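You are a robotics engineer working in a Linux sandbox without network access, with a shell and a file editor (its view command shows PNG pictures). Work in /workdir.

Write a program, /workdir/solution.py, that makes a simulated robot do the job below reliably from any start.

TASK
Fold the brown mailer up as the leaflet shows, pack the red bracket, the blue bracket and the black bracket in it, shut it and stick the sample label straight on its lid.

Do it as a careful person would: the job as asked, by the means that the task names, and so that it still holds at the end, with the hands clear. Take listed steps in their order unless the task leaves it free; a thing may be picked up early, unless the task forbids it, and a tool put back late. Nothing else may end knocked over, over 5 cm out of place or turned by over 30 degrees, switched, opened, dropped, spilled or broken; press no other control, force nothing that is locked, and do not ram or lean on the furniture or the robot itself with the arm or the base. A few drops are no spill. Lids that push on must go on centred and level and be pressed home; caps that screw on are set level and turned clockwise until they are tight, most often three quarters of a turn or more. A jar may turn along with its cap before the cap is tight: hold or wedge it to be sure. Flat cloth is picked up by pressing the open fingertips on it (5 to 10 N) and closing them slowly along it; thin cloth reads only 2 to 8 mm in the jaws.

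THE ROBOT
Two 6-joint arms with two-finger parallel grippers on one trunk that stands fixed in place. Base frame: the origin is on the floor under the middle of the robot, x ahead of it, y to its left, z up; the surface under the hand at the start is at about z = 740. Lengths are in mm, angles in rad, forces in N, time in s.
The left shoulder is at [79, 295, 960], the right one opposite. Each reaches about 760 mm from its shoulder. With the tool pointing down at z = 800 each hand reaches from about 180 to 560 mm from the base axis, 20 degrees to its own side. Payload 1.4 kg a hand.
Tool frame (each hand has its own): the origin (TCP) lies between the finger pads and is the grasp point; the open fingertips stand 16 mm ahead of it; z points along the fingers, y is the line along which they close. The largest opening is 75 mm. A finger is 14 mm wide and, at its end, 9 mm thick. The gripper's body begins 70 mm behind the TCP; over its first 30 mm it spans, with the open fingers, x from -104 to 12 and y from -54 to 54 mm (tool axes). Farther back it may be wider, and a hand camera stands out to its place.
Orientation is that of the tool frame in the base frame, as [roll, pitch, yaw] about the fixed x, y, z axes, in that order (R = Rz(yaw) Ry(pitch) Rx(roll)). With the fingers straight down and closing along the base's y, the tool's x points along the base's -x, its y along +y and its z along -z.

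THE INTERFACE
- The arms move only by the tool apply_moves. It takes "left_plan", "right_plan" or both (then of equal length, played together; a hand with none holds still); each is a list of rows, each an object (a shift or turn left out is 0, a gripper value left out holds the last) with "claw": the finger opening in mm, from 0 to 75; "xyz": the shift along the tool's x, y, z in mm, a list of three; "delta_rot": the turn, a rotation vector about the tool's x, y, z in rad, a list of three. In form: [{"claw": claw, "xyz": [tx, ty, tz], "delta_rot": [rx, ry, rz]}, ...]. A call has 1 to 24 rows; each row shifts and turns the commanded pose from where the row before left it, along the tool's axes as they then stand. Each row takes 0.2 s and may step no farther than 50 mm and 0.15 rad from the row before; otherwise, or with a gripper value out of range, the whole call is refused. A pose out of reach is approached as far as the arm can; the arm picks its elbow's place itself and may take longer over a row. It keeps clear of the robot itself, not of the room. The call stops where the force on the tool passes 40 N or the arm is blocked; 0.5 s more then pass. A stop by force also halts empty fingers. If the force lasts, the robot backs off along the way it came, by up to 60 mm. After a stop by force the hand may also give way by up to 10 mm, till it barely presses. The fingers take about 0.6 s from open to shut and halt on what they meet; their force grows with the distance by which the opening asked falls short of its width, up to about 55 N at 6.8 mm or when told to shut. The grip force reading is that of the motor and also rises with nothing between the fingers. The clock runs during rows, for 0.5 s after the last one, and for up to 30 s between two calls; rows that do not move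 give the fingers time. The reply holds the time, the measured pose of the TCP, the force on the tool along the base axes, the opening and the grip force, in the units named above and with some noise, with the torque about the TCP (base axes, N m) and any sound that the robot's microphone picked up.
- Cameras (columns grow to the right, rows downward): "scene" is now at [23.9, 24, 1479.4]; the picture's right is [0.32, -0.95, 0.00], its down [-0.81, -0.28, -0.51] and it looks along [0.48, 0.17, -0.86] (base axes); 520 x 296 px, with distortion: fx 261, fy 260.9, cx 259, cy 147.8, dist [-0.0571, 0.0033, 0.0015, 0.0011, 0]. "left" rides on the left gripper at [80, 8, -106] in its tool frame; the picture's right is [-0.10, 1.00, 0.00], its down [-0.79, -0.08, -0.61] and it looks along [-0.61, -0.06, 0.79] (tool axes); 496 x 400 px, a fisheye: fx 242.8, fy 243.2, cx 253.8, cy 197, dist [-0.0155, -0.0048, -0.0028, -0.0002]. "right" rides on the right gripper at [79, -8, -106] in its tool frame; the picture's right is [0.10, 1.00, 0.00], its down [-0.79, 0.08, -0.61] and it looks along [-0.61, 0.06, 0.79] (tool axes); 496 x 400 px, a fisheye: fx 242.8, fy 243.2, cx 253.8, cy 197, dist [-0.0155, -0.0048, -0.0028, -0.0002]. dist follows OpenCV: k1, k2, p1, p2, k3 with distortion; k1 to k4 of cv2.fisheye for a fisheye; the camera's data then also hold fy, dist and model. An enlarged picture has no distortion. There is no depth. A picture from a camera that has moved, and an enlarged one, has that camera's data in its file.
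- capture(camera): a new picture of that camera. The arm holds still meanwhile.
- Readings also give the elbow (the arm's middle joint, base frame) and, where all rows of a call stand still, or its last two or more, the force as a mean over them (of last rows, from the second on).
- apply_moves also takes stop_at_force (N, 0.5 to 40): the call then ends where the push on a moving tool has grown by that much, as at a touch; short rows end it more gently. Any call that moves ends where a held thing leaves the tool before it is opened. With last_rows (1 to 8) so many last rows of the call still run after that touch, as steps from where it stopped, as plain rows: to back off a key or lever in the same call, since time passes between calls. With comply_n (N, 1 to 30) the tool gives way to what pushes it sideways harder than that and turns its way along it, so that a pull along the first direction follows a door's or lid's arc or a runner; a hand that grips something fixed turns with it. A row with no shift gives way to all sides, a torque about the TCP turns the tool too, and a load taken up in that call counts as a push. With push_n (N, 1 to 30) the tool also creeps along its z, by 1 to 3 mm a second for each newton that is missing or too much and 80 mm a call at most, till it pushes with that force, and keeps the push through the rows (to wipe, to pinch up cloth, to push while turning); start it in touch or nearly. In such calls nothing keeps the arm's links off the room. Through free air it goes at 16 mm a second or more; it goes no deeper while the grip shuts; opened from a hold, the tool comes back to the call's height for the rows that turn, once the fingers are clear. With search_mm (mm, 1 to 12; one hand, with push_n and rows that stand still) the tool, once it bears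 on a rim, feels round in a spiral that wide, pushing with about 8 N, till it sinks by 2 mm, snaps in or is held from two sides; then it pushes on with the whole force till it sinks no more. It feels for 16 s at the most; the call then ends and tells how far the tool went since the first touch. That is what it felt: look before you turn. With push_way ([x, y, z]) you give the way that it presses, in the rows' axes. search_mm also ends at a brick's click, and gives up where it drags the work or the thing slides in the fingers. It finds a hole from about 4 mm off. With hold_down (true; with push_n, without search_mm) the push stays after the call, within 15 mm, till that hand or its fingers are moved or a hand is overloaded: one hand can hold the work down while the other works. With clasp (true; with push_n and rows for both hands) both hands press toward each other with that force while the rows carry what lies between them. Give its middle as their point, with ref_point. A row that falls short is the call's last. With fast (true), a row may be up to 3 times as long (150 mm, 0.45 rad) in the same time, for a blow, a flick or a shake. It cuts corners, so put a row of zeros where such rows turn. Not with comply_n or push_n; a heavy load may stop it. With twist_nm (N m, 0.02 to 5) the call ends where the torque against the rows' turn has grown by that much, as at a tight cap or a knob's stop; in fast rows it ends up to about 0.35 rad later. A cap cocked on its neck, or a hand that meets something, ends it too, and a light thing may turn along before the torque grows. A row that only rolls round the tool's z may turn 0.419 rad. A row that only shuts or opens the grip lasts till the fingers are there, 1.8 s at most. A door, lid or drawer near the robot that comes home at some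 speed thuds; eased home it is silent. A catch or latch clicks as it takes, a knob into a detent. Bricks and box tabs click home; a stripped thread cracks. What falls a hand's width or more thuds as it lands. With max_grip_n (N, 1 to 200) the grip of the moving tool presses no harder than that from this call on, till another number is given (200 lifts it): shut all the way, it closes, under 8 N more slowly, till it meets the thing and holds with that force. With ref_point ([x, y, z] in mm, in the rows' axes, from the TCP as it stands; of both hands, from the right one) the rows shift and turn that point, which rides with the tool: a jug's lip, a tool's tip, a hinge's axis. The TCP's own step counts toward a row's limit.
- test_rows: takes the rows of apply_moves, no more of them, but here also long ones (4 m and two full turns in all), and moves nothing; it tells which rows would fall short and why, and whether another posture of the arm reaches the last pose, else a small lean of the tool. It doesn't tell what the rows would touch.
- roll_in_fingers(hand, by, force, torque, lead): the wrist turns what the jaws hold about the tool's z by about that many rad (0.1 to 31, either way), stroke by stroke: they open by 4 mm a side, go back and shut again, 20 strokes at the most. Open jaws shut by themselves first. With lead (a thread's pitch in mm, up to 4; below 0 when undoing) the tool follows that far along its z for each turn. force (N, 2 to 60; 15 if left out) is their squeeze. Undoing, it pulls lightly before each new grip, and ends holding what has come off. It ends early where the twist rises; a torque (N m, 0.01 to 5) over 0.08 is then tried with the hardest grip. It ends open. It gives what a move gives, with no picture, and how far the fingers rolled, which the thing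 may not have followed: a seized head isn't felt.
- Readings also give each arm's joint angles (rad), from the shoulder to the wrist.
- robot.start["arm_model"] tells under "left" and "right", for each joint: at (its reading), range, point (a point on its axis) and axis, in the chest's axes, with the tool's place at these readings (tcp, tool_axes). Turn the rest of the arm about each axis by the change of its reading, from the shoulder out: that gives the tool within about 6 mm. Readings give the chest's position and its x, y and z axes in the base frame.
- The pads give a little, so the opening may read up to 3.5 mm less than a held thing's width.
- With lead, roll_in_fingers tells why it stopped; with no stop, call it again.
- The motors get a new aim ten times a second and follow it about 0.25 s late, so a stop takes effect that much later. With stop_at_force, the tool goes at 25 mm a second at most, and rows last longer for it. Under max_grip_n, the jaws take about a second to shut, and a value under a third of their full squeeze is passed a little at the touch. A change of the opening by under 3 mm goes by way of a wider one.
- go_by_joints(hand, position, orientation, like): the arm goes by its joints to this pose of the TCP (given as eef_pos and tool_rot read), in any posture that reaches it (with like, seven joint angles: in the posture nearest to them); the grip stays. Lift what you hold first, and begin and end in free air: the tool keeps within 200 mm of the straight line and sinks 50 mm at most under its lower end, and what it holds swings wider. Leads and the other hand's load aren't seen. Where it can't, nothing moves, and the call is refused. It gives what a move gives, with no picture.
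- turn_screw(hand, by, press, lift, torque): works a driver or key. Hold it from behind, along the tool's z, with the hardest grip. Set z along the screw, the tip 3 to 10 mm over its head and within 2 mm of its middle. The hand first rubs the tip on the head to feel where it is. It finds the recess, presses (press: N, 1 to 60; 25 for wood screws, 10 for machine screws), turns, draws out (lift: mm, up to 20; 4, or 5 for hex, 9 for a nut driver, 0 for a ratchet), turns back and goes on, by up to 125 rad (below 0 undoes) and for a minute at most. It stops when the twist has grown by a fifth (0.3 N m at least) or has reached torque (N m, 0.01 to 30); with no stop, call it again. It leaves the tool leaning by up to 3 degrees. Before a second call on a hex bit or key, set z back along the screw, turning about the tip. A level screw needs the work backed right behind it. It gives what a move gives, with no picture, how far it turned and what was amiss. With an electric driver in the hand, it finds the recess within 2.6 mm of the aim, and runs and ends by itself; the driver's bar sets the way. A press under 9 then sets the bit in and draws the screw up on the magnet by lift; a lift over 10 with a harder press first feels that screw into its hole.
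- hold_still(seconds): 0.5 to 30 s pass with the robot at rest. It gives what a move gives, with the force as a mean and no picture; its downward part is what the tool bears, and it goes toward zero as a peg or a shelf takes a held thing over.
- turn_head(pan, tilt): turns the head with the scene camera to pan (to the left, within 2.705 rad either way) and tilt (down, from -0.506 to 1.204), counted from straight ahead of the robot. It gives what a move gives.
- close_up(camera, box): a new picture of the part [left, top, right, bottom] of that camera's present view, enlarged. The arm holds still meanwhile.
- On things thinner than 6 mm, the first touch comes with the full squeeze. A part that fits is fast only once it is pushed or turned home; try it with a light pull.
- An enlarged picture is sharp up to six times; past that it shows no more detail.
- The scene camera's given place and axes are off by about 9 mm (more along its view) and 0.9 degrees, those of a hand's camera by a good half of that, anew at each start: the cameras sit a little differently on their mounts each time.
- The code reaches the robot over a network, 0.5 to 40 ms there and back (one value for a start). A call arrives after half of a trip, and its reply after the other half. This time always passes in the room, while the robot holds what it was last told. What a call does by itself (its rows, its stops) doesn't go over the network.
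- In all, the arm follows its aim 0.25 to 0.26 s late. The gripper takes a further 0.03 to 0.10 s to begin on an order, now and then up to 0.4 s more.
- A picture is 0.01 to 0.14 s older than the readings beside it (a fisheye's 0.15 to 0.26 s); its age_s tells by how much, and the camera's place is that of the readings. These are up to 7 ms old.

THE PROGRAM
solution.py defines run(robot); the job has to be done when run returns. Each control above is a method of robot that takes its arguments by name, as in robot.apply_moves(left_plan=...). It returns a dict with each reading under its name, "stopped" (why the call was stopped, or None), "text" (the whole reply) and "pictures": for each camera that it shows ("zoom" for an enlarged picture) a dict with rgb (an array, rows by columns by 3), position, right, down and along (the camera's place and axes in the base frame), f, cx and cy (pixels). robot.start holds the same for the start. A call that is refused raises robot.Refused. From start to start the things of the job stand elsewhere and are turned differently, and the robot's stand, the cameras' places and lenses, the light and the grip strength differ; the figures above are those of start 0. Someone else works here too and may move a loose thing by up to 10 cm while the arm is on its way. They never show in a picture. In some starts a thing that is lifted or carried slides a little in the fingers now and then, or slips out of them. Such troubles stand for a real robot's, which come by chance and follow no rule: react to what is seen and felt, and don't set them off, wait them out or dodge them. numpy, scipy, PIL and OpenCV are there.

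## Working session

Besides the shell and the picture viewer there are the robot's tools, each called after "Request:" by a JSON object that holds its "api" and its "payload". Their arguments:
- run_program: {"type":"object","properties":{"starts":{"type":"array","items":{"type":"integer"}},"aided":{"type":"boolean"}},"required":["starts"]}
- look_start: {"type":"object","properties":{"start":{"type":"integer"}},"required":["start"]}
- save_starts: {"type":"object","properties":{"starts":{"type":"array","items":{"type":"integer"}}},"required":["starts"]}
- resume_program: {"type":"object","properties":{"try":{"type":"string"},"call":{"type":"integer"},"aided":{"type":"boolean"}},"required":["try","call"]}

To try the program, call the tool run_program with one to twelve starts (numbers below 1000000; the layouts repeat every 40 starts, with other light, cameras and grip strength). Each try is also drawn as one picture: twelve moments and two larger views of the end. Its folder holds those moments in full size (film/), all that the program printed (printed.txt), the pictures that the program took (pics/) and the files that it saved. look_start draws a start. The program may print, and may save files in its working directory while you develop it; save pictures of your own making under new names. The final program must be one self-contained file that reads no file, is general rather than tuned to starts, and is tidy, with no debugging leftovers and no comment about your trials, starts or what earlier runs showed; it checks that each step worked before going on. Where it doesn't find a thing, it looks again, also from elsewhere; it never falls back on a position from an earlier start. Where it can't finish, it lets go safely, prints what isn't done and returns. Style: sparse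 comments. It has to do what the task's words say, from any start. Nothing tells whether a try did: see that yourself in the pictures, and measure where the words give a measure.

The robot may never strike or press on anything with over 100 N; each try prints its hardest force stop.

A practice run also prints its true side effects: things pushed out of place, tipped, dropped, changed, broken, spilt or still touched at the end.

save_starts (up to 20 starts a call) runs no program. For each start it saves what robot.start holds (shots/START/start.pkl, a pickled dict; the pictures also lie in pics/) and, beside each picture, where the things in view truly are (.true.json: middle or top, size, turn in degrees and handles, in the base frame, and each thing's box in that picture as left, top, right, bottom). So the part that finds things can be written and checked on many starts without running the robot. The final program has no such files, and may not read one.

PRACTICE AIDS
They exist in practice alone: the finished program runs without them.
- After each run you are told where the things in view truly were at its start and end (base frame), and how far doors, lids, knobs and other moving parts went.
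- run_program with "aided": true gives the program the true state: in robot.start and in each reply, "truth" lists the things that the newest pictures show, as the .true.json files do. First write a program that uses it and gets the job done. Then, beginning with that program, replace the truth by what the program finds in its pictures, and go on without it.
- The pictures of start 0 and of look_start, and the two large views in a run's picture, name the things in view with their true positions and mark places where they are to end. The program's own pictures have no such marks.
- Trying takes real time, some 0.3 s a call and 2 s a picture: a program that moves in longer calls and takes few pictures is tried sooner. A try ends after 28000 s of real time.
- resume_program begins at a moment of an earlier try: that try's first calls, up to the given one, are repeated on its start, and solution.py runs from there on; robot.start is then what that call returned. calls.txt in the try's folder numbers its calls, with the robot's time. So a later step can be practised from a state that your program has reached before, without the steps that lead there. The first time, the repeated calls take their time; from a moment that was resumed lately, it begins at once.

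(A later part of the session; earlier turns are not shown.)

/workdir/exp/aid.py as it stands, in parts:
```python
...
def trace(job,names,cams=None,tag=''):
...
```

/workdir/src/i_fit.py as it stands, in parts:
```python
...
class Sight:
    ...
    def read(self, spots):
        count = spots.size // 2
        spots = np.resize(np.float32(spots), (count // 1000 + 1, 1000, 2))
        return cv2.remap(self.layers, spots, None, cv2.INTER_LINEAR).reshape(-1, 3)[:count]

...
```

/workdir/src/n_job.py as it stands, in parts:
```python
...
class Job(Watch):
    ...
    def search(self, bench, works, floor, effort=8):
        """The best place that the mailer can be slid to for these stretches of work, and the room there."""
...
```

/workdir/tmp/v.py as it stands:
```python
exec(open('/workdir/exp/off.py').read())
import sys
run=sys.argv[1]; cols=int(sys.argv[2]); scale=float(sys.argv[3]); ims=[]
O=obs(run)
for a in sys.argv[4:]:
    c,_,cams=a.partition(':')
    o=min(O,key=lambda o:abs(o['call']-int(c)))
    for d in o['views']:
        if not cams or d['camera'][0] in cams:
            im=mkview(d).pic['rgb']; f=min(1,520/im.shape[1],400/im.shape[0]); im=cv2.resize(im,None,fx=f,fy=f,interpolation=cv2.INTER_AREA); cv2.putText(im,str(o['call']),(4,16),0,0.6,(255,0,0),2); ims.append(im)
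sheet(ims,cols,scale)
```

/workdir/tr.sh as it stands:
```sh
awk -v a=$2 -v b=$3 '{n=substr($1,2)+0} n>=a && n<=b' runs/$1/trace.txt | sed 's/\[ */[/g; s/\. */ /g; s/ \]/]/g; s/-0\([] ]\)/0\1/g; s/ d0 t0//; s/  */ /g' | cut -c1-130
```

```bash
cd /workdir && cat src/b_rig.py; sed -n '/^def holding/,/^def label_places/p' src/g_ways.py
```

```text
# ---------------------------------------------------------------- the robot

DOWN = np.diag([-1.0, 1.0, -1.0])


class Eye:
    """What a camera's true mount (error[:6]) and lens (error[6:9]) have beyond the given ones."""

    def __init__(self, pic):
        self.pic = {k: v for k, v in pic.items() if k != "rgb"}
        self.tone = bench_tone(pic)
        self.nominal = np.eye(4)
        self.error = np.zeros(9)
        self.tips = [None, None]

    def corrected(self, pic, error=None):
        scale, du, dv = (self.error if error is None else error)[6:9]
        zoom = pic["f"] / self.pic["f"]
        return dict(pic, f=pic["f"] * (1 + scale), fy=pic.get("fy", pic["f"]) * (1 + scale),
                    cx=pic["cx"] + du * zoom, cy=pic["cy"] + dv * zoom)


class Rig:
    """Moves both hands along true poses and keeps track of what they were told."""

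    def __init__(self, robot):
        self.robot = robot
        self.arms = {h: Arm(h, robot.start) for h in HANDS}
        self.last, self.clicks = robot.start, 0
        self.eyes = {name: Eye(pic) for name, pic in robot.start["pictures"].items()}
        for hand, arm in self.arms.items():
            self.eyes[hand].nominal = inv(arm.fk(arm.q)) @ camera_pose(robot.start["pictures"][hand])

    def __getitem__(self, hand):
        return self.arms[hand]

    def call(self, name, **args):
        reply = getattr(self.robot, name)(**args)
        if "left_eef_pos" in reply:
            self.last = reply
            for arm in self.arms.values():
                arm.note(reply)
        self.clicks += sum(line.count("click") for line in reply["text"].splitlines() if line.startswith("heard"))
        return reply

    def wait(self, seconds):
        self.call("hold_still", seconds=seconds)

    def send(self, rows):
        """One call of rows, each a dict hand -> (commanded pose, opening)."""
        plans = {}
        for hand in rows[0]:
            arm = self[hand]
            plans[hand + "_plan"] = plan = []
            for pose, arm.claw in (row[hand] for row in rows):
                step = inv(arm.command) @ pose
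                shift, turn = step[:3, 3].round(1), rotvec(step[:3, :3]).round(3)
                plan.append({"xyz": shift.tolist(), "delta_rot": turn.tolist(), "claw": float(np.clip(arm.claw, 0, 75))})
                arm.command = arm.command @ frame(rot(turn), shift)
        return self.heed(self.call("apply_moves", **plans))

    def heed(self, reply):
        """Notes what a stop, or a pose not reached, has done to the commanded poses."""
        for hand, arm in self.arms.items():
            short = re.search(hand + r" hand out of reach.*?: row ([\d, ]+)\(.*?short by ([\d.]+) mm and ([\d.]+) rad", reply["text"])
            if short:
                arm.astray += len(short[1].split(",")) * (1 + float(short[2]) + 60 * float(short[3]))
            if reply["stopped"]:
                arm.command, arm.astray = arm.read, 0.0
        return reply

    def play(self, rows, restore=True):
        """Plays rows, and takes them up again where card has merely slid out of the fingers.
        Any stop relaxes both arms, so an idle hand has its push restored."""
        holds = {hand: (arm.command, arm.claw) for hand, arm in self.arms.items()}
        moving, slips = list(rows[0]), 0
        while rows:
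            batch, here = [], {hand: self[hand].command for hand in rows[0]}
            for row in rows:
                count = int(max(max(np.divide(gap(here[h], row[h][0]), (49, 0.147))) for h in row)) + 1
                batch += [{h: (blend(here[h], row[h][0], (k + 1) / count), row[h][1]) for h in row} for k in range(count)]
                here = {h: row[h][0] for h in row}
            reply, rows = self.send(batch[:24]), batch[24:]
            if "meet the other arm" in reply["text"]:
                for hand in here:
                    self[hand].astray += 99
                    self[hand].forget()
                raise Cramped("the arms are in each other's way")
            why = reply["stopped"] or ("a hand fell short" if max(self[hand].astray for hand in here) > 25 else "")
            if "left the tool" in why and slips < 4:
                done = int(re.search(r"in row (\d+)", reply["text"])[1])
                rows, slips = [dict(holds, **row) for row in batch[done - 1:]], slips + 1
            elif why:
                for hand in moving:
                    self[hand].forget()
                idle = {hand: hold for hand, hold in holds.items() if hand not in moving}
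                if reply["stopped"] and idle and restore:
                    self.play([idle], False)
                raise (Stopped if reply["stopped"] else Failed)(why)

    def move(self, step=25.0, turn=0.12, rest=0, **ways):
        """ways: hand -> leg or legs; a leg is a true pose, or (pose, opening), or (pose, opening, push)."""
        ways = {h: w if isinstance(w, list) else [w] for h, w in ways.items()}
        rows, here = [], {h: (self[h].aim, self[h].claw, self[h].push) for h in ways}
        for k in range(max(map(len, ways.values()))):
            goals = {}
            for hand, way in ways.items():
                leg = way[min(k, len(way) - 1)]
                leg = leg if isinstance(leg, tuple) else (leg,)
                goals[hand] = leg + (None, here[hand][1], np.zeros(3))[len(leg):]
            count = int(np.ceil(max(max(*np.divide(gap(here[h][0], goals[h][0]), (step, turn)), 1,
                                        np.linalg.norm(goals[h][2] - here[h][2]) / 4) for h in ways)))
            for s in np.arange(1, count + 1) / count:
                rows.append({})
                for hand in ways:
                    (a, ca, fa), (b, cb, fb) = here[hand], goals[hand]
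                    rows[-1][hand] = self[hand].order(blend(a, b, s), fa + s * (fb - fa)), ca + s * (cb - ca)
            here = goals
        self.play(rows + rows[-1:] * rest)

    def go(self, hand, legs, step=6.0, turn=0.07, rest=1):
        self.move(step, turn, rest, **{hand: legs})

    @contextmanager
    def gently(self, hand, force):
        """For the time that a grip is to squeeze no harder than a force."""
        still = {hand + "_plan": [{"xyz": [0, 0, 0]}]}
        self.heed(self.call("apply_moves", max_grip_n=force, **still))
        try:
            yield
        finally:
            self.grip(hand, self[hand].width + 6, 0)
            self.heed(self.call("apply_moves", max_grip_n=200, **still))

    def strive(self, hand, legs, *pace, **more):
        """As go, for legs that bear on something. Tells whether the arm got through."""
        try:
            self.go(hand, legs, *pace, **more)
        except Stopped:
            return False
        return True

    def press(self, hand, leg, *pace, **more):
        """A leg that ends in a hard push; if that stops the arm, it is tried more gently."""
        pose, claw, push = leg
        if not any(self.strive(hand, (pose, claw, push * share), *pace, **more) for share in (1, 0.7, 0.45)):
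            raise Stopped("the %s arm is held up" % hand)

    def settle(self, hand):
        """After a move through free air: allows for where the arm has come to rest."""
        arm = self[hand]
        arm.bias = np.clip(arm.bias + 0.8 * (arm.q - arm.want), -0.025, 0.025)

    def jump(self, hand, pose):
        arm = self[hand]
        q = arm.solve(pose)
        order = arm.fk(q)
        reply = self.call("go_by_joints", hand=hand, position=order[:3, 3].tolist(),
                          orientation=Rotation.from_matrix(order[:3, :3]).as_euler("xyz").tolist(),
                          like=np.insert(q, 2, 0).tolist())
        arm.command, arm.astray, arm.bias = order, 0.0, np.zeros(6)
        self.heed(reply)
        arm.forget()

    def grip(self, hand, claw, rest=1):
        self.play([{hand: (self[hand].command, claw)}] * (1 + rest))

    def look(self, camera, box=None):
        if box is None:
            pic = self.call("capture", camera=camera)["pictures"][camera]
        else:
            pic = self.call("close_up", camera=camera, box=[int(b) for b in box])["pictures"]["zoom"]
        eye = self.eyes[camera]
        base = camera_pose(pic) if camera == "scene" else self[camera].pose @ eye.nominal
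        view = View(eye.corrected(pic), base @ nudge(eye.error), eye.tone)
        view.raw, view.camera = pic, camera
        return view
def holding(box, side):
    """A pinch on the lid and its flat wing."""
    slant, flip = options((0, 15, 30, 45, 60), (1, -1))
    ways, rest = Ways(side), box.cloud(but=[side + " wing", "lid"])
    poses = tip_at(lid_attitudes(box, side, slant, 0 * slant, flip),
                   at(box.frame("lid"), (38, -SIDES[side] * (WING_X - 12), 0)))
    ways.add(backed(poses, 70), 40, box.cloud())
    ways.add(poses, 40, rest)
    return ways


def bending(box, side, name):
    """A grip on a wing or on the tuck turns it on its crease."""
    s = SIDES[side]
    if name == "tuck":
        spot, slant, flip = options(range(3), (0, 20, 35, 50, 65, 80, 90), (1, -1))
        point, slant, angles = vec((30, 52, 0), (24, 62, 0), (34, 30, 0))[spot.astype(int)] * (1, -s, 1), -s * slant, (30, 55, 75, 95, 75, 55)
    else:
        y, slant, flip = options((-10, 0, 8), (0, 15, 30, 45, 60), (1, -1))
        point, slant, angles = xyz(24, y * s, 0), s * slant, (20, 42, 65, 42)
    ways, rest = Ways(side), box.cloud(but=[name])
    poses = [gripping(box.bent({name: a}).frame(name), point, slant, flip) for a in (box.angles[name], *angles)]
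    ways.add(backed(poses[0], 50), 30, rest)
    ways.add(poses[0], 30, rest)
    for pose in poses[1:]:
        ways.add(pose, 0, rest)
    ways.add(poses[-1], 30, rest)
    ways.add(backed(poses[-1], 50), 30, rest)
    return ways


def folding(box, side):
    """One finger pushes a wing over while the other passes behind the lid; then they pinch it flat."""
    name = side + " wing"
    slant, swing, flip = options((0, 8, 15, 22, 30, 38, 45, 60), (-8, 0, 8), (1, -1))
    ways, r = Ways(side, np.abs(swing) / 5), lid_attitudes(box, side, slant, swing, flip)
    crease, rest = box.crease(name), box.cloud(but=[name, "lid"])
    y = at(inv(crease), at(box.frame("lid"), (55, 0, 0)))[1]
    lead = xyz(1, toward(r, crease[:3, 2]) * 24.5, 16)
    ways.add(backed(tip_at(r, at(crease, (40, y, -4)), lead), 45), 40, box.cloud())
    for x, z, along, across in ((40, -4, 0, 0), (33, 18, 0, 0.5), (18, 34, -1, 1), (0, 38, -2, 0.3),
                                (-20, 38, -3, -0.5), (-42, 38, -2.5, -0.5)):
        ways.add(tip_at(r, at(crease, (x, y, z)), lead), 40, rest, push=crease[:3, :3] @ vec(along, 0, across))
    ways.add(shifted(ways.steps[-1][0], -crease[:3, 2] * 13), 0, rest)
    return ways


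def tipping(box, hand, grips):
    """The hand that pinches the lid folds it forward against the bench."""
    ways, hold = Ways(hand), inv(box.frame("lid")) @ grips
    for angle, force in ((box.angles["lid"], 0), (15, 3), (30, 3), (45, 3), (28, 0)):
        lid = box.bent({"lid": angle}).frame("lid")
        ways.add(lid @ hold, 0, push=-Z * force)
    return ways


STOPS = (5, 25, 45)


def backing(box, hand):
    """One finger stands on the bench, and so makes the other a firm stop halfway up the back wall."""
    s, claw = SIDES[hand], 40
    r = attitudes(range(0, 360, 15), range(0, 360, 15), (24, 32, 40, 48))
    wall = inv(box.pose) @ box.frame("back")
    tips = tip_corners(r, claw)
    lead = tips[np.arange(len(r)), (tips @ wall[:3, 2]).argmax(1)]
    height = lead[:, 2] - tips[..., 2].min(1)
    r, lead, height = (a[height > 20] for a in (r, lead, height))
    y = WALL_Y + MID + height / np.tan(rad(box.angles["back"]))
    poses = np.concatenate([stack(r, xyz(s * x, y, height) - lead) for x in STOPS])
    ways = Ways(hand, np.repeat(STOPS, len(r)) / 6 - np.tile(np.minimum(height, 36), len(STOPS)) / 5)
    lid = np.concatenate([box.bent({"lid": a}).cloud(["lid", "tuck"]) for a in (box.angles["lid"], 60)])
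    ways.add(box.pose @ shifted(poses, (0, 20, 20)), claw, box.cloud())
    ways.add(box.pose @ shifted(poses, Y * 2), claw, np.r_[lid, box.cloud(but=["lid", "tuck", "back", "base"])], box.cloud(["back"]), -12 * Z)
    ways.lines = s * np.repeat(STOPS, len(r))
    return ways


# The lid's slope, the tuck's fold, and the push on the tuck.
TUCK = ((122, 68, 1.5), (131, 86, 4.5), (138, 108, 7), (146, 112, 7.5), (158, 109, 6))


def shutting(box, hand, line=None, deeper=0):
    """The lower finger steers the tuck in behind the front wall, then the upper one brings the lid down."""
    line = -5 * SIDES[hand] if line is None else line
    tilt, lean, swing, camera, aside = options((42, 48), (-24, -12, 0, 12, 24), (-24, -12, 0, 12, 24), (0, 180), (0, 12, 24))
    ways, x = Ways(hand, (np.abs(lean) + np.abs(swing)) / 8 + aside / 3), line + SIDES[hand] * aside
    r = box.pose[:3, :3] @ tipped(Z, swing) @ tipped(Y, lean) @ tipped(X, tilt) @ attitude(camera)
    lower, back, lid, tuck = -toward(r, box.pose[:3, 1]), *(box.angles[name] for name in ("back", "lid", "tuck"))
    for slope, fold, force in ((0, tuck - 26, 0), (0, tuck - 6, 0), *TUCK):
        bent = box.bent({"lid": max(lid, slope - back), "tuck": fold + deeper * force / 5})
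        panel = bent.frame("tuck")
        ways.add(tip_at(r, at(panel, xyz(40, -x, -MID)), xyz(1, lower * 21, 16)), 42,
                 bent.raised(chain("lid") + ["front"]), push=panel[:3, :3] @ vec(-min(force, 1), 0, force))
    for y, z, claw, force in ((-51, 57, 42, 2), (-60, 62, 30, 0), (-60, 62, 22, 0)):
        ways.add(tip_at(r, at(box.pose, xyz(x, y, z)), xyz(1, lower * claw / 2, 16)), claw,
                 push=box.pose[:3, :3] @ vec(0, force, -4))
    ways.add(shifted(ways.steps[-1][0], Z * 34), 22)
    return ways


def pressing(box, hand):
    """The closed fingertips press the lid home."""
    poses = box.pose @ standing(LEVEL, 0, vec(0, -34, 60))
    ways = Ways(hand, (1 + LEVEL[:, 2, 2]) * 8)
    for up, force in ((70, 0), (25, 0), (0, 0), (0, 8), (0, 0), (60, 0)):
        ways.add(shifted(poses, Z * up), 0, box.cloud() if up > 60 else NOTHING, push=-Z * force)
    return ways


# ---------------------------------------------------------------- ways to move the brackets and the label

def cuboid(xs, ys, zs):
    return vec(*product(xs, ys, zs))


STANDING = np.array([cuboid((-12, 12), (-33, 33), (0, 5)), cuboid((-4, 4), (-29, 29), (0, 30)),
                     cuboid((-7, 7), (-31, -21), (31, 36)), cuboid((-7, 7), (21, 31), (31, 36))])
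LYING = frame(rot(Y * rad(99)), (-16, 0, 12))
BRACKET = {False: STANDING, True: at(LYING, STANDING)}


def moving(hand, name, start, lies, ends, cloud, claw=48, twists=(-20, 0, 20), leans=(0,)):
    """A grip across a bracket takes it from one pose to any of the others. Jaws set askew turn it as they shut."""
    camera, tilt, twist, lean, end = options((90, 270), (-46, -36, -24, -12, 0, 12, 24, 36, 46), twists, leans,
                                             range(len(ends)))
    ways = Ways(hand, np.abs(tilt) / 12 + np.abs(twist) / 9 + np.abs(lean) / 5, but=[name])
    ways.ends, r = ends[end.astype(int)], attitude(camera, camera + 180, tilt)
    claw, height, held = (claw + 13, 8, 36) if lies else (claw, 14, 8)
    hold, askew = tip_at(r, Z * height), tipped(Z, twist) @ tipped(Y, lean) @ r
    pick = tip_at(askew, xyz(-lean / 20, 0, height))
    pick[:, 2, 3] += np.maximum(3 - pick[:, 2, 3] - tip_corners(askew, claw)[..., 2].min(1), 0)
    pick = start @ pick
    own = np.r_[cuboid((-7, 7), (-33, -20, 20, 33), (8, 22, 36)), cuboid((-12, 12), (-22, 0, 22), [6])]
    ways.add(backed(pick, 60), claw, cloud)
    ways.add(pick, claw, cloud, at(start @ LYING if lies else start, own))
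    ways.add(shifted(pick, Z * 70), held)
    ways.add(shifted(ways.ends @ hold, Z * 70), held, cloud)
    ways.add(ways.ends @ hold, held + 16, cloud)
    ways.add(backed(ways.ends @ hold, 75), held + 16, cloud)
    return ways


MANNERS = ({}, {"claw": 62, "twists": (-42, 42)}, {"claw": 38, "twists": (-35, -18, 0, 18, 35), "leans": (-42, -24, 24, 42)})


def slots(box, x):
    return np.array([box.pose @ flat(x, 6, yaw, CARD + 1) for yaw in (0, np.pi)])


FAR_END = (0, 24)


def label_places(box):
```

```bash
cd /workdir && sed -n '/^close_side rig/,$p' runs/136_start26/log.txt | cut -c1-200; bash tr.sh 136_start26 650 800 | cut -c1-125; sed -n '/^def lifting/,/^def holding/p' src/g_ways.py
```

```text
close_side rig #647 1622s
   place stay 8 [] 7s
   #659   ri=12 rbe=85
   #776 (407 212 -86) d14  ro=93 rt=73 ri=83
   ERR#776 rt:73/55 rbe:87/98 rfe:84/98 ri:83/18 
   ERR#791 rt:73/53 ri:83/18 ro:93/14 pose(385 421 -78) 9views
GAVE UP the mailer doesn't lie on the bench as it should
#652 m l [-90 -15 31] err [0 -2 0] [0 0 0] w30 0/30 g0 F2 
#653 m l [-90 -8 21] err [0 0 1] [0 0 0] w30 0/30 g0 F2 
#654 g l [-89 -7 21] err [1 1 1] [0 0 0] w8 3/6 g35 F2 
#655 m l [-88 -9 19] err [1 -1 -1] [0 -2 0] w8 3/6 g37 F17 
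#661 m r [214 -23 33] err [11 -4 -8] [-1 -2 -1] w69 8/70 g0 F1 lo=90 lt=83 li=98 ro=38 rt=11 ri=19 d1 t0
#663 m r [179 -18 32] err [6 0 -8] [-1 -1 -1] w69 8/70 g0 F2 lo=90 lt=83 li=98 ro=43 rt=11 ri=19 d1 t0
#665 m r [142 -15 33] err [5 2 -7] [-1 -1 -1] w69 7/70 g0 F4 lo=90 lt=83 li=98 ro=75 rt=11 ri=19 d2 t0
#667 m r [124 -15 35] err [8 1 -10] [-2 -2 -1] w61 3/62 g0 F6 lo=90 lt=83 li=98 ro=90 rt=11 ri=18 d1 t0
#669 m r [119 -16 36] err [26 -2 -22] [-4 -4 -2] w49 5/50 g0 F12 lo=90 lt=83 li=98 ro=91 rt=11 ri=18 d1 t0
#671 m r [117 -19 38] err [37 1 -24] [-5 -6 -3] w49 5/50 g0 F19 lo=90 lt=84 li=97 ro=91 rt=11 ri=18 d8 t0
#673 m r [119 -19 43] err [39 4 -15] [-3 -7 -4] w49 4/50 g0 F21 lo=90 lt=84 li=97 ro=92 rt=11 ri=18 d13 t0
#675 m r [122 -19 44] err [43 2 -10] [-2 -9 -3] w49 3/50 g0 F22 lo=90 lt=84 li=97 ro=92 rt=22 ri=19 d13 t0
#677 m r [124 -23 44] err [44 -6 -2] [-3 -9 -2] w46 4/47 g0 F17 lo=90 lt=84 li=97 ro=92 rt=40 ri=23 d14 t0
#679 m r [123 -24 45] err [39 -8 7] [-3 -9 -1] w40 3/41 g0 F19 lo=90 lt=84 li=97 ro=92 rt=49 ri=23 d14 t0
#681 m r [118 -23 43] err [29 -7 15] [-3 -7 -1] w29 7/31 g0 F19 lo=90 lt=84 li=97 ro=92 rt=51 ri=23 d14 t0
#683 m r [114 -22 42] err [22 -6 26] [-2 -6 0] w22 8/24 g0 F21 lo=90 lt=84 li=97 ro=91 rt=58 ri=23 d14 t0
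#685 m r [113 -20 42] err [13 -3 30] [-1 -4 0] w9 9/11 g0 F18 lo=90 lt=84 li=97 ro=91 rt=60 ri=23 d14 t0
#687 m r [116 -21 43] err [21 -5 28] [-1 -6 0] w23 0/24 g0 F17 lo=90 lt=84 li=97 ro=91 rt=64 ri=23 d14 t0
#689 m r [117 -22 44] err [22 -5 11] [-2 -6 0] w23 1/24 g0 F12 lo=90 lt=84 li=97 ro=91 rt=63 ri=23 d14 t0
#691 m r [114 -21 44] err [13 -4 12] [-1 -3 0] w11 4/12 g0 F13 lo=90 lt=84 li=97 ro=91 rt=58 ri=22 d14 t0
#693 m r [113 -22 40] err [14 -5 23] [-2 -4 0] w11 3/12 g0 F23 lo=90 lt=84 li=97 ro=91 rt=70 ri=22 d14 t0
#695 m r [118 -20 42] err [23 -4 27] [-1 -6 -1] w23 5/24 g0 F16 lo=90 lt=84 li=97 ro=91 rt=74 ri=20 d14 t0
#697 m r [113 -19 41] err [14 -2 29] [-1 -4 0] w10 7/11 g0 F16 lo=90 lt=84 li=97 ro=91 rt=73 ri=20 d14 t0
#699 m r [117 -20 42] err [22 -3 27] [-1 -5 0] w22 9/24 g0 F18 lo=90 lt=84 li=97 ro=91 rt=75 ri=20 d14 t0
#701 m r [117 -22 44] err [22 -5 11] [-2 -5 -1] w23 0/24 g0 F13 lo=90 lt=84 li=96 ro=91 rt=73 ri=20 d14 t0
#703 m r [114 -20 43] err [13 -3 10] [-1 -4 -1] w12 1/12 g0 F11 lo=90 lt=84 li=96 ro=91 rt=67 ri=20 d14 t0
#705 m r [114 -23 38] err [15 -5 21] [-2 -4 -1] w11 6/12 g0 F22 lo=90 lt=84 li=96 ro=91 rt=91 ri=20 d14 t0
#707 m r [118 -21 40] err [23 -4 25] [-1 -6 -1] w23 1/24 g0 F17 lo=90 lt=84 li=96 ro=91 rt=91 ri=19 d14 t0
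#709 m r [119 -20 42] err [22 -3 5] [-1 -5 -1] w23 4/24 g0 F12 lo=90 lt=84 li=96 ro=91 rt=91 ri=19 d14 t0
#712 m r [109 -19 42] err [9 -1 4] [-1 -3 -1] w0 2/0 g45 F9 lo=90 lt=84 li=96 ro=90 rt=76 ri=19 d14 t0
#714 m r [109 -20 35] err [10 -3 10] [-1 -2 -1] w0 2/0 g44 F29 lo=90 lt=84 li=96 ro=90 rt=92 ri=19 d14 t0
#716 w r [109 -20 35] err [10 -3 10] [-1 -2 -1] w0 2/0 g44 F27 lo=90 lt=84 li=96 ro=90 rt=92 ri=19 d14 t0
#718 m r [108 -18 39] err [9 -1 14] [0 -3 -1] w0 2/0 g44 F17 lo=90 lt=84 li=96 ro=90 rt=91 ri=19 d14 t0
#720 g r [112 -18 40] err [13 0 15] [0 -4 -1] w5 5/6 g0 F18 lo=90 lt=84 li=96 ro=90 rt=91 ri=19 d14 t0
#723 m r [119 -19 41] err [23 -2 18] [-1 -5 -1] w24 0/24 g0 F14 lo=90 lt=84 li=96 ro=91 rt=92 ri=19 d14 t0
#725 m r [118 -20 43] err [22 -3 6] [-2 -6 -1] w24 1/24 g0 F13 lo=90 lt=84 li=96 ro=91 rt=91 ri=19 d14 t0
#728 m r [108 -18 42] err [9 0 5] [-1 -3 -1] w0 2/0 g18 F12 lo=90 lt=84 li=96 ro=90 rt=79 ri=19 d14 t0
#730 m r [110 -21 32] err [11 -4 6] [-1 -2 -1] w0 2/0 g18 F27 lo=90 lt=84 li=96 ro=90 rt=92 ri=19 d14 t0
#732 w r [110 -21 32] err [11 -4 6] [-1 -2 -1] w0 2/0 g18 F29 lo=90 lt=84 li=96 ro=90 rt=92 ri=19 d14 t0
#734 m r [107 -18 40] err [8 0 15] [0 -2 -1] w0 2/0 g19 F13 lo=90 lt=84 li=96 ro=90 rt=91 ri=19 d14 t0
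#736 g r [111 -18 41] err [12 0 15] [0 -3 -1] w5 7/6 g0 F13 lo=90 lt=84 li=96 ro=91 rt=92 ri=19 d14 t0
#739 m r [118 -20 41] err [22 -3 18] [-1 -5 -1] w23 8/24 g0 F21 lo=90 lt=84 li=96 ro=91 rt=92 ri=19 d14 t0
#741 m r [118 -19 43] err [22 -2 6] [-1 -5 -1] w23 9/24 g0 F9 lo=90 lt=84 li=96 ro=91 rt=87 ri=19 d14 t0
#744 m r [108 -18 42] err [9 0 5] [0 -3 -1] w0 0/0 g0 F8 lo=90 lt=84 li=96 ro=90 rt=78 ri=19 d14 t0
#746 m r [111 -20 32] err [12 -3 7] [-1 -3 -1] w0 0/0 g0 F28 lo=90 lt=84 li=96 ro=90 rt=92 ri=19 d14 t0
#748 w r [111 -20 32] err [12 -2 7] [-1 -2 -2] w0 0/0 g0 F28 lo=90 lt=84 li=96 ro=90 rt=92 ri=19 d14 t0
#750 m r [109 -16 40] err [10 2 14] [0 -2 -1] w0 0/0 g0 F14 lo=90 lt=84 li=96 ro=90 rt=90 ri=19 d14 t0
#752 g r [111 -17 41] err [12 1 15] [0 -3 -1] w5 5/6 g0 F14 lo=90 lt=84 li=96 ro=91 rt=90 ri=19 d14 t0
#755 m r [119 -18 41] err [23 -1 18] [-1 -6 -1] w24 1/24 g0 F13 lo=90 lt=84 li=96 ro=91 rt=91 ri=19 d14 t0
#757 m r [118 -18 43] err [22 -1 6] [-1 -5 -1] w23 7/24 g0 F12 lo=90 lt=84 li=96 ro=91 rt=91 ri=19 d14 t0
#760 m r [108 -16 42] err [9 2 4] [0 -3 -1] w0 0/0 g26 F9 lo=90 lt=84 li=96 ro=90 rt=79 ri=19 d14 t0
#762 m r [111 -19 32] err [12 -1 7] [-1 -3 -1] w0 0/0 g26 F27 lo=90 lt=84 li=96 ro=90 rt=92 ri=19 d14 t0
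#764 w r [110 -21 32] err [12 -1 7] [-1 -3 -1] w0 0/0 g26 F28 lo=90 lt=84 li=96 ro=90 rt=92 ri=19 d16 t0
#766 m r [108 -17 40] err [9 3 15] [0 -2 -2] w0 0/0 g26 F11 lo=90 lt=84 li=96 ro=90 rt=89 ri=19 d16 t0
#768 g r [111 -18 41] err [12 1 15] [0 -3 -1] w5 5/6 g0 F14 lo=90 lt=84 li=96 ro=91 rt=90 ri=19 d16 t0
#771 m r [119 -18 41] err [23 1 19] [-1 -5 -1] w23 8/24 g0 F13 lo=90 lt=84 li=96 ro=91 rt=91 ri=19 d16 t0
#773 m r [132 -26 56] err [48 7 -31] [-2 -10 -4] w60 1/60 g0 F9 lo=90 lt=84 li=96 ro=91 rt=55 ri=18 d16 t0
#777 m l [-93 -6 21] err [-9 4 1] [1 1 1] w8 7/6 g36 F6 
#778 g l [-94 -6 20] err [-10 3 0] [1 2 1] w30 3/30 g1 F4 
#779 m l [-99 -31 77] err [-14 3 2] [1 3 1] w30 0/30 g1 F4 
def lifting(box, side):
    """A grip on the inner wall lifts the outer one, which breaks its crease."""
    s = SIDES[side]
    slant, = options((20, 30, 40))
    ways, inward = Ways(side, np.abs(slant - 28) / 4), -s * box.pose[:3, 0]

    def grip(outer, slope):
        bent = box.bent({side + " outer": outer, side + " top": slope - outer - 3, side + " inner": 3})
        return gripping(bent.frame(side + " inner"), vec(30, -5 * s, 0), -slant * s, s)

    start, slope = box.angles[side + " outer"], np.clip(sum(box.angles[name] for name in flap(side)), 50, 80)
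    ways.add(backed(grip(start, slope), 50), 45)
    ways.add(grip(start, slope), 45)
    for outer, slope in ((max(20, start), 64), (max(40, start), 68), (60, 74), (72, 80)):
        ways.add(grip(outer, slope), 0, push=3 * (Z * np.cos(rad(outer)) + inward * np.sin(rad(outer))))
    ways.add(grip(40, 66), 0)
    ways.add(backed(grip(40, 66), 45), 40)
    return ways


def nudging(box, side, wall):
    """The closed fingers push a leaning wall upright from outside; the back wall by a wing of its lid."""
    s, start = SIDES[side], box.angles[wall]
    name, spot, past = ("front", (43, s * 60, -MID), 3) if wall == "front" else (side + " wing", (36, s * 6, -MID), 8)
    ways, r = Weave(side, STEEPNESS), box.pose[:3, :3] @ ATTITUDES
    for angle, back, ahead, force in ((start, 50, -14, 0), (start, 0, -14, 0), (94, 0, past, 1)):
        bent = box.bent({wall: angle})
        push, point, cloud = bent.frame(name)[:3, 2], at(bent.frame(name), spot), bent.raised()
        near = np.linalg.norm(cloud - point, axis=1) < 40
        poses = backed(touching(r, 0, point + push * ahead, push), back)
        ways.add(poses, 0, cloud[~near] + push * max(ahead, 0), cloud[near] + push * max(ahead, 0), push * force)
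    return ways


# The trailing finger's place (x, z), the opening, the leans outward and forward, the pushes inward and down.
UPRIGHT = ((198, 95, 0, 36, 20, 0, 0), (198, 20, 0, 36, 20, 0, 0), (172, 16, 0, 38, 18, 0, 0),
           (143, 16, 0, 42, 15, 0.5, 0), (128, 30, 0, 42, 15, 1, 0), (113, 39, 0, 42, 15, 1.5, 0),
           (101, 43, 0, 42, 18, 2.5, 0), (101, 54, 0, 42, 18, 2.5, 0), (96, 65, 0, 42, 18, 2.5, 0))
CRIMP = ((92, 64, 0, 42, 18, 5.5, 5), (90, 63, 0, 28, 22, 5.5, 9), (89, 62, 0, 14, 26, 5, 13), (88, 61, 0, 4, 28, 3, 16))
EASE = ((92, 66, 0, 8, 28, 0, 0), (125, 80, 0, 20, 25, 0, 0), (175, 90, 0, 34, 20, 0, 0))
ROLL = ((230, 70, 70, 42, 20, 0, 0), (230, 17, 70, 42, 20, 0, 0), (200, 16, 70, 42, 18, 0, 0),
        (165, 16, 70, 42, 17, 0.5, 0), (139, 24, 62, 42, 17, 0.5, 0), (112, 40, 50, 42, 17, 0.5, 0),
        (96, 44, 50, 42, 19, 0.5, 0), (96, 44, 50, 30, 23, 0.5, 0), (96, 44, 50, 18, 28, 0.5, 1),
        (96, 40, 47, 8, 30, 0.5, 2), (96, 33, 41, 3, 30, 0.5, 3), (96, 24, 31, 2, 30, 0.5, 2),
        (96, 13, 24, 0, 30, 0.5, 1))
CLICK = ((97, 9, 11, -4, 30, 0, 0), (99, 12, 24, -2, 30, 0, 0), (99, 30, 24, -3, 30, 0, 0), (99, 30, 12, -6, 30, 0, 0),
         (97, 14, 12, -6, 30, 0, 8), (99, 12, 24, -2, 30, 0, 0))
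DRAW = ((101, 34, 24, -3, 30, 0, 0), (92, 34, 0, -6, 30, 0, 0), (92, 22, 0, -6, 30, 0, 16), (92, 22, 0, -6, 30, 0, 0),
        (101, 20, 24, -3, 30, 0, 0))
LEAVE = ((104, 22, 60, 0, 30, 0, 0), (108, 84, 60, 0, 30, 0, 0))


def clamping(box, side):
    """A light grip on a finished side wall."""
    s = SIDES[side]
    y, slant, flip = options((-36, -24, -8, 8), (12, 18, 24, 30, 36, 44), (1, -1))
    ways, wall = Ways(side, np.abs(y) / 12 + slant / 24), flap(side) + EARS[side]
    poses = box.pose @ tip_at(tipped(X, slant) @ attitude(-90 * flip), xyz(s * 90, y, 20))
    ways.add(backed(poses, 60), 30, box.raised(wall))
    ways.add(poses, 30, box.raised(wall))
    ways.grip = 6.5
    return ways


def seating(box, side):
    """The closed fingertips press on the top of a rolled wall."""
    forward, lean = options((10, 20, 30, 40), (0, 12))
    ways, s = Ways(side, forward / 10 + lean / 4), SIDES[side]
    poses = box.pose @ standing(tipped(X, forward) @ tipped(Y, s * lean) @ attitude(-90), 0, vec(s * 90, -6, 61))
    for up, force in ((30, 0), (0, 0), (0, 16), (0, 0), (30, 0)):
        ways.add(shifted(poses, Z * up), 0, box.raised(flap(side) + EARS[side]), push=-Z * force)
    return ways


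def over_side(box, side, rows):
    """The hand leans and keeps toward the front, so that its body passes before the lid's wing."""
    s, wing = SIDES[side], side + " wing"
    extra, = options((0, 5, 10))
    ways, cloud = Ways(side, extra / 3), box.bent({wing: min(box.angles[wing], 12)}).cloud([wing, "lid", "front"])
    for x, z, claw, lean, forward, force, down in rows:
        r = tipped(X, forward + extra * (lean > 15)) @ tipped(Y, s * lean) @ attitude(-90)
        y = -12 - np.tan(rad(20)) * max(z - 44, 0) * (x < 200)
        ways.add(box.pose @ tip_at(r, vec(s * x, y, z), vec(8, toward(r[0], s * X) * claw / 2, 16)), claw, cloud,
                 push=-s * box.pose[:3, 0] * force - Z * down)
    return ways


def crimping(box, side):
    """The closed fingertips stand the outer wall up and iron its narrow top down, so that this crease is the softer."""
    beyond = np.abs(at(inv(box.pose), box.cloud(flap(side)))[:, 0]).max() + 18
    return over_side(box, side, [(max(x, beyond), *more) for x, *more in UPRIGHT[:2]] + [*UPRIGHT[2:], *CRIMP, *EASE])


def rolling(box, side):
    """One finger raises the outer wall while the other rolls the inner wall over it."""
    return over_side(box, side, ROLL + CLICK + DRAW + LEAVE)


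# ---------------------------------------------------------------- ways to fold and shut the lid

def lid_attitudes(box, side, slant, swing, flip):
    """Fingers pointing inward along the lid's plane and closing across it."""
    s = SIDES[side]
    r = gripping(np.eye(4), 0 * X, -s * (90 - slant), flip)[:, :3, :3]
    return box.frame("lid")[:3, :3] @ r @ tipped(X, swing * flip)


def holding(box, side):
```

```bash
cd /workdir && python3 tmp/v.py 136_start26 3 1.0 660:r 666:r 670:r 684:r 776:s 776:r 2>&1 | tail -2
```

```text
(no output)
```

View /workdir/tmp/m.png

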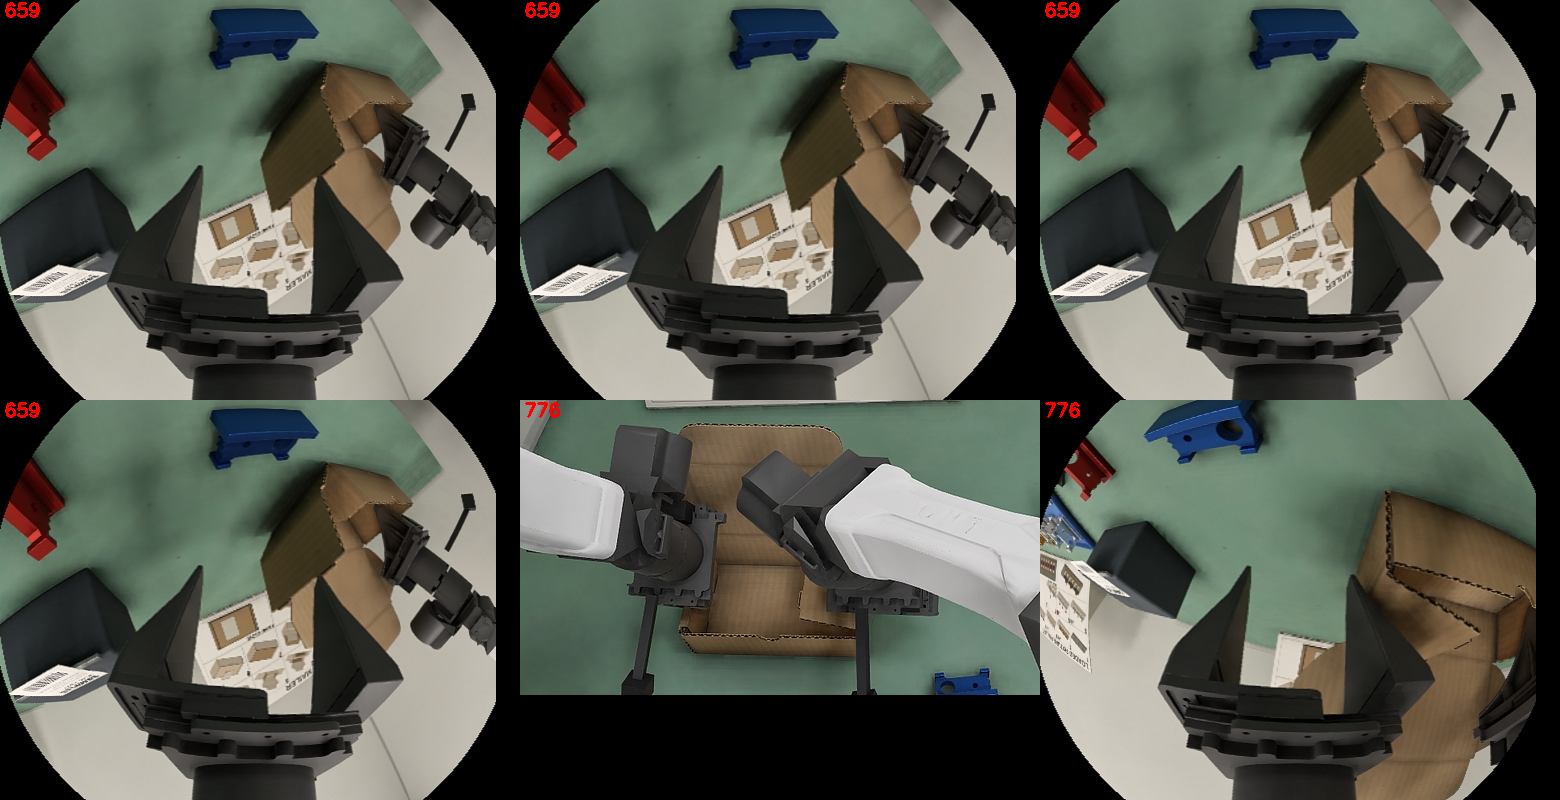

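```bash
cd /workdir && cat > tmp/ro3.py <<'EOF'
import re,glob,sys,numpy as np
for f in sorted(glob.glob('runs/%s_*/trace.txt'%sys.argv[1])):
    L=open(f).read().split('\n'); log=open(f.replace('trace','log')).read()
    clicks=[int(m[1]) for m in re.finditer(r'\[(\d+)\][^\n]*heard: (.*)',log) for _ in range(m[2].count('click'))]
    for i,l in enumerate(L):
        if re.search(r'/70 g',l) and 'o=' in l and not (re.search(r'/70 g',L[i-1]) and 'o=' in L[i-1]):
            h=l.split()[2]; n=int(l.split()[0][1:]); row=[]
            for k in L[i:i+11]:
                e=re.search(r'err \[(.*?)\]',k)
                if not e: break
                e=np.array([float(x) for x in e[1].split()]); row.append('%d/%d'%(e[0]*(1 if h=='r' else -1),e[2]))
            g=lambda s,k: (re.search(h+s+r'=(-?\d+)',k) or [0,'0'])[1]
            print(f[5:16].replace('_start',':'),h,n,'o%s t%s i%s'%(g('o',l),g('t',l),g('i',l)),'|',' '.join(row[2:]),'|',[c-n for c in clicks if n<c<n+130])
EOF
python3 tmp/ro3.py 136
```

```text
136:26 l 421 o36 t32 i0 | -1/5 -2/5 1/0 0/1 -1/3 0/1 -1/-1 -1/0 -1/1 | [33, 33]
136:26 r 661 o38 t11 i19 | 5/-7 8/-10 26/-22 37/-24 39/-15 43/-10 44/-2 39/7 29/15 | []
136:27 l 467 o36 t30 i0 | -4/7 -5/6 -2/2 -1/2 -2/3 -2/3 -2/1 0/-3 -1/1 | [37, 37]
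136:27 r 688 o37 t30 i0 | -2/5 -1/2 11/-5 2/-1 -2/-1 -1/-4 -2/-8 -1/-11 0/-7 | [32, 32]
136:28 l 386 o4 t65 i8 | -4/0 -1/0 3/-3 4/-3 1/0 0/-1 -1/-3 0/-2 0/1 | []
136:28 l 390 o18 t108 i11 | 3/-3 4/-3 1/0 0/-1 -1/-3 0/-2 0/1 -1/5 -5/10 | []
136:28 l 537 o52 t60 i56 | -4/-1 -4/1 0/-1 2/-2 1/-1 3/-1 2/-1 0/-3 0/-2 | [42, 42]
136:28 r 761 o37 t29 i0 | -5/8 -6/7 4/0 0/3 -1/6 1/3 1/-1 0/4 1/9 | []
136:28 r 911 o52 t54 i63 | -2/3 -2/4 0/0 3/-2 5/-2 7/-4 6/-3 2/-5 1/-4 | [33, 33]
136:29 l 455 o16 t109 i10 | 4/-3 3/-2 0/0 0/1 -1/1 -2/-1 -1/0 -2/4 0/2 | [20, 20]
136:29 r 660 o34 t34 i0 | -4/4 -7/4 0/-5 -2/-4 -2/-3 -2/-6 -2/-9 -1/-10 -1/-9 | [34, 34]
136:30 l 380 o8 t56 i6 | -6/1 -5/-1 1/-3 2/-4 -2/-3 -2/-3 -2/-4 -3/-7 -2/-7 | [124, 124]
136:30 l 384 o18 t109 i11 | 1/-3 2/-4 -2/-3 -2/-3 -2/-4 -3/-7 -2/-7 -2/-2 -1/2 | [120, 120]
136:30 l 471 o51 t55 i60 | -4/0 -3/1 -2/0 2/-1 2/-1 2/-1 1/-2 0/-6 2/-5 | [33, 33]
136:31 l 595 o35 t32 i0 | -3/5 -5/5 0/1 -1/3 -2/4 -2/4 -2/0 -2/1 -2/4 | [33, 33]
136:31 r 809 o0 t31 i0 | -3/6 -4/5 2/-2 1/-1 -1/-1 -1/-4 -1/-5 -1/-8 -1/-9 | [53, 53]
136:32 l 401 o37 t30 i0 | -3/5 -3/5 0/1 0/2 -1/4 -2/2 -3/-1 -2/0 -2/3 | []
136:32 l 590 o51 t46 i61 | -1/0 -2/1 0/-2 1/-2 2/-1 3/-1 2/-3 1/-4 0/-2 | [45, 45]
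136:32 r 916 o34 t33 i0 | 0/3 -2/1 12/-8 20/-13 -2/-3 -7/-6 -5/-12 1/-20 -2/-17 | [53, 53]
136:33 l 386 o36 t31 i0 | 1/3 -1/4 1/0 2/1 2/3 1/3 -1/2 -1/0 0/2 | []
136:34 l 431 o7 t59 i8 | -5/1 -4/-1 3/-4 5/-3 0/-1 -1/-2 -1/-2 -1/-3 -1/-1 | [27, 27]
136:34 l 435 o16 t109 i11 | 3/-4 5/-3 0/-1 -1/-2 -1/-2 -1/-3 -1/-1 -1/1 0/5 | [23, 23]
136:34 r 754 o38 t27 i0 | -8/9 -4/7 -1/2 -2/4 -1/4 -1/4 -1/3 -1/7 -1/1 | [31, 31]
136:35 l 561 o35 t32 i0 | 0/4 -3/4 0/1 0/-1 -2/1 -2/-1 -2/-3 0/-6 -1/-4 | [25, 25]
136:35 r 812 o37 t29 i0 | -2/7 -2/4 10/-5 3/0 -1/2 -1/-1 -1/-5 -2/-4 -1/-4 | [30, 30]
136:37 l 384 o8 t55 i5 | -5/-1 -4/-1 2/-5 2/-6 -2/-4 -2/-5 -2/-5 -3/-11 -2/-8 | [24, 24]
136:37 l 388 o16 t110 i12 | 2/-5 2/-6 -2/-4 -2/-5 -2/-5 -3/-11 -2/-8 -3/1 -3/-4 | [20, 20]
136:37 r 645 o0 t60 i15 | -3/1 -2/1 9/-6 6/-5 2/-3 1/-4 0/-3 1/-6 1/-2 | [45, 45]
136:54 l 413 o36 t28 i0 | -2/7 -3/6 2/2 1/1 0/3 -1/-1 -2/-2 -2/-1 0/-1 | [44, 44]
```

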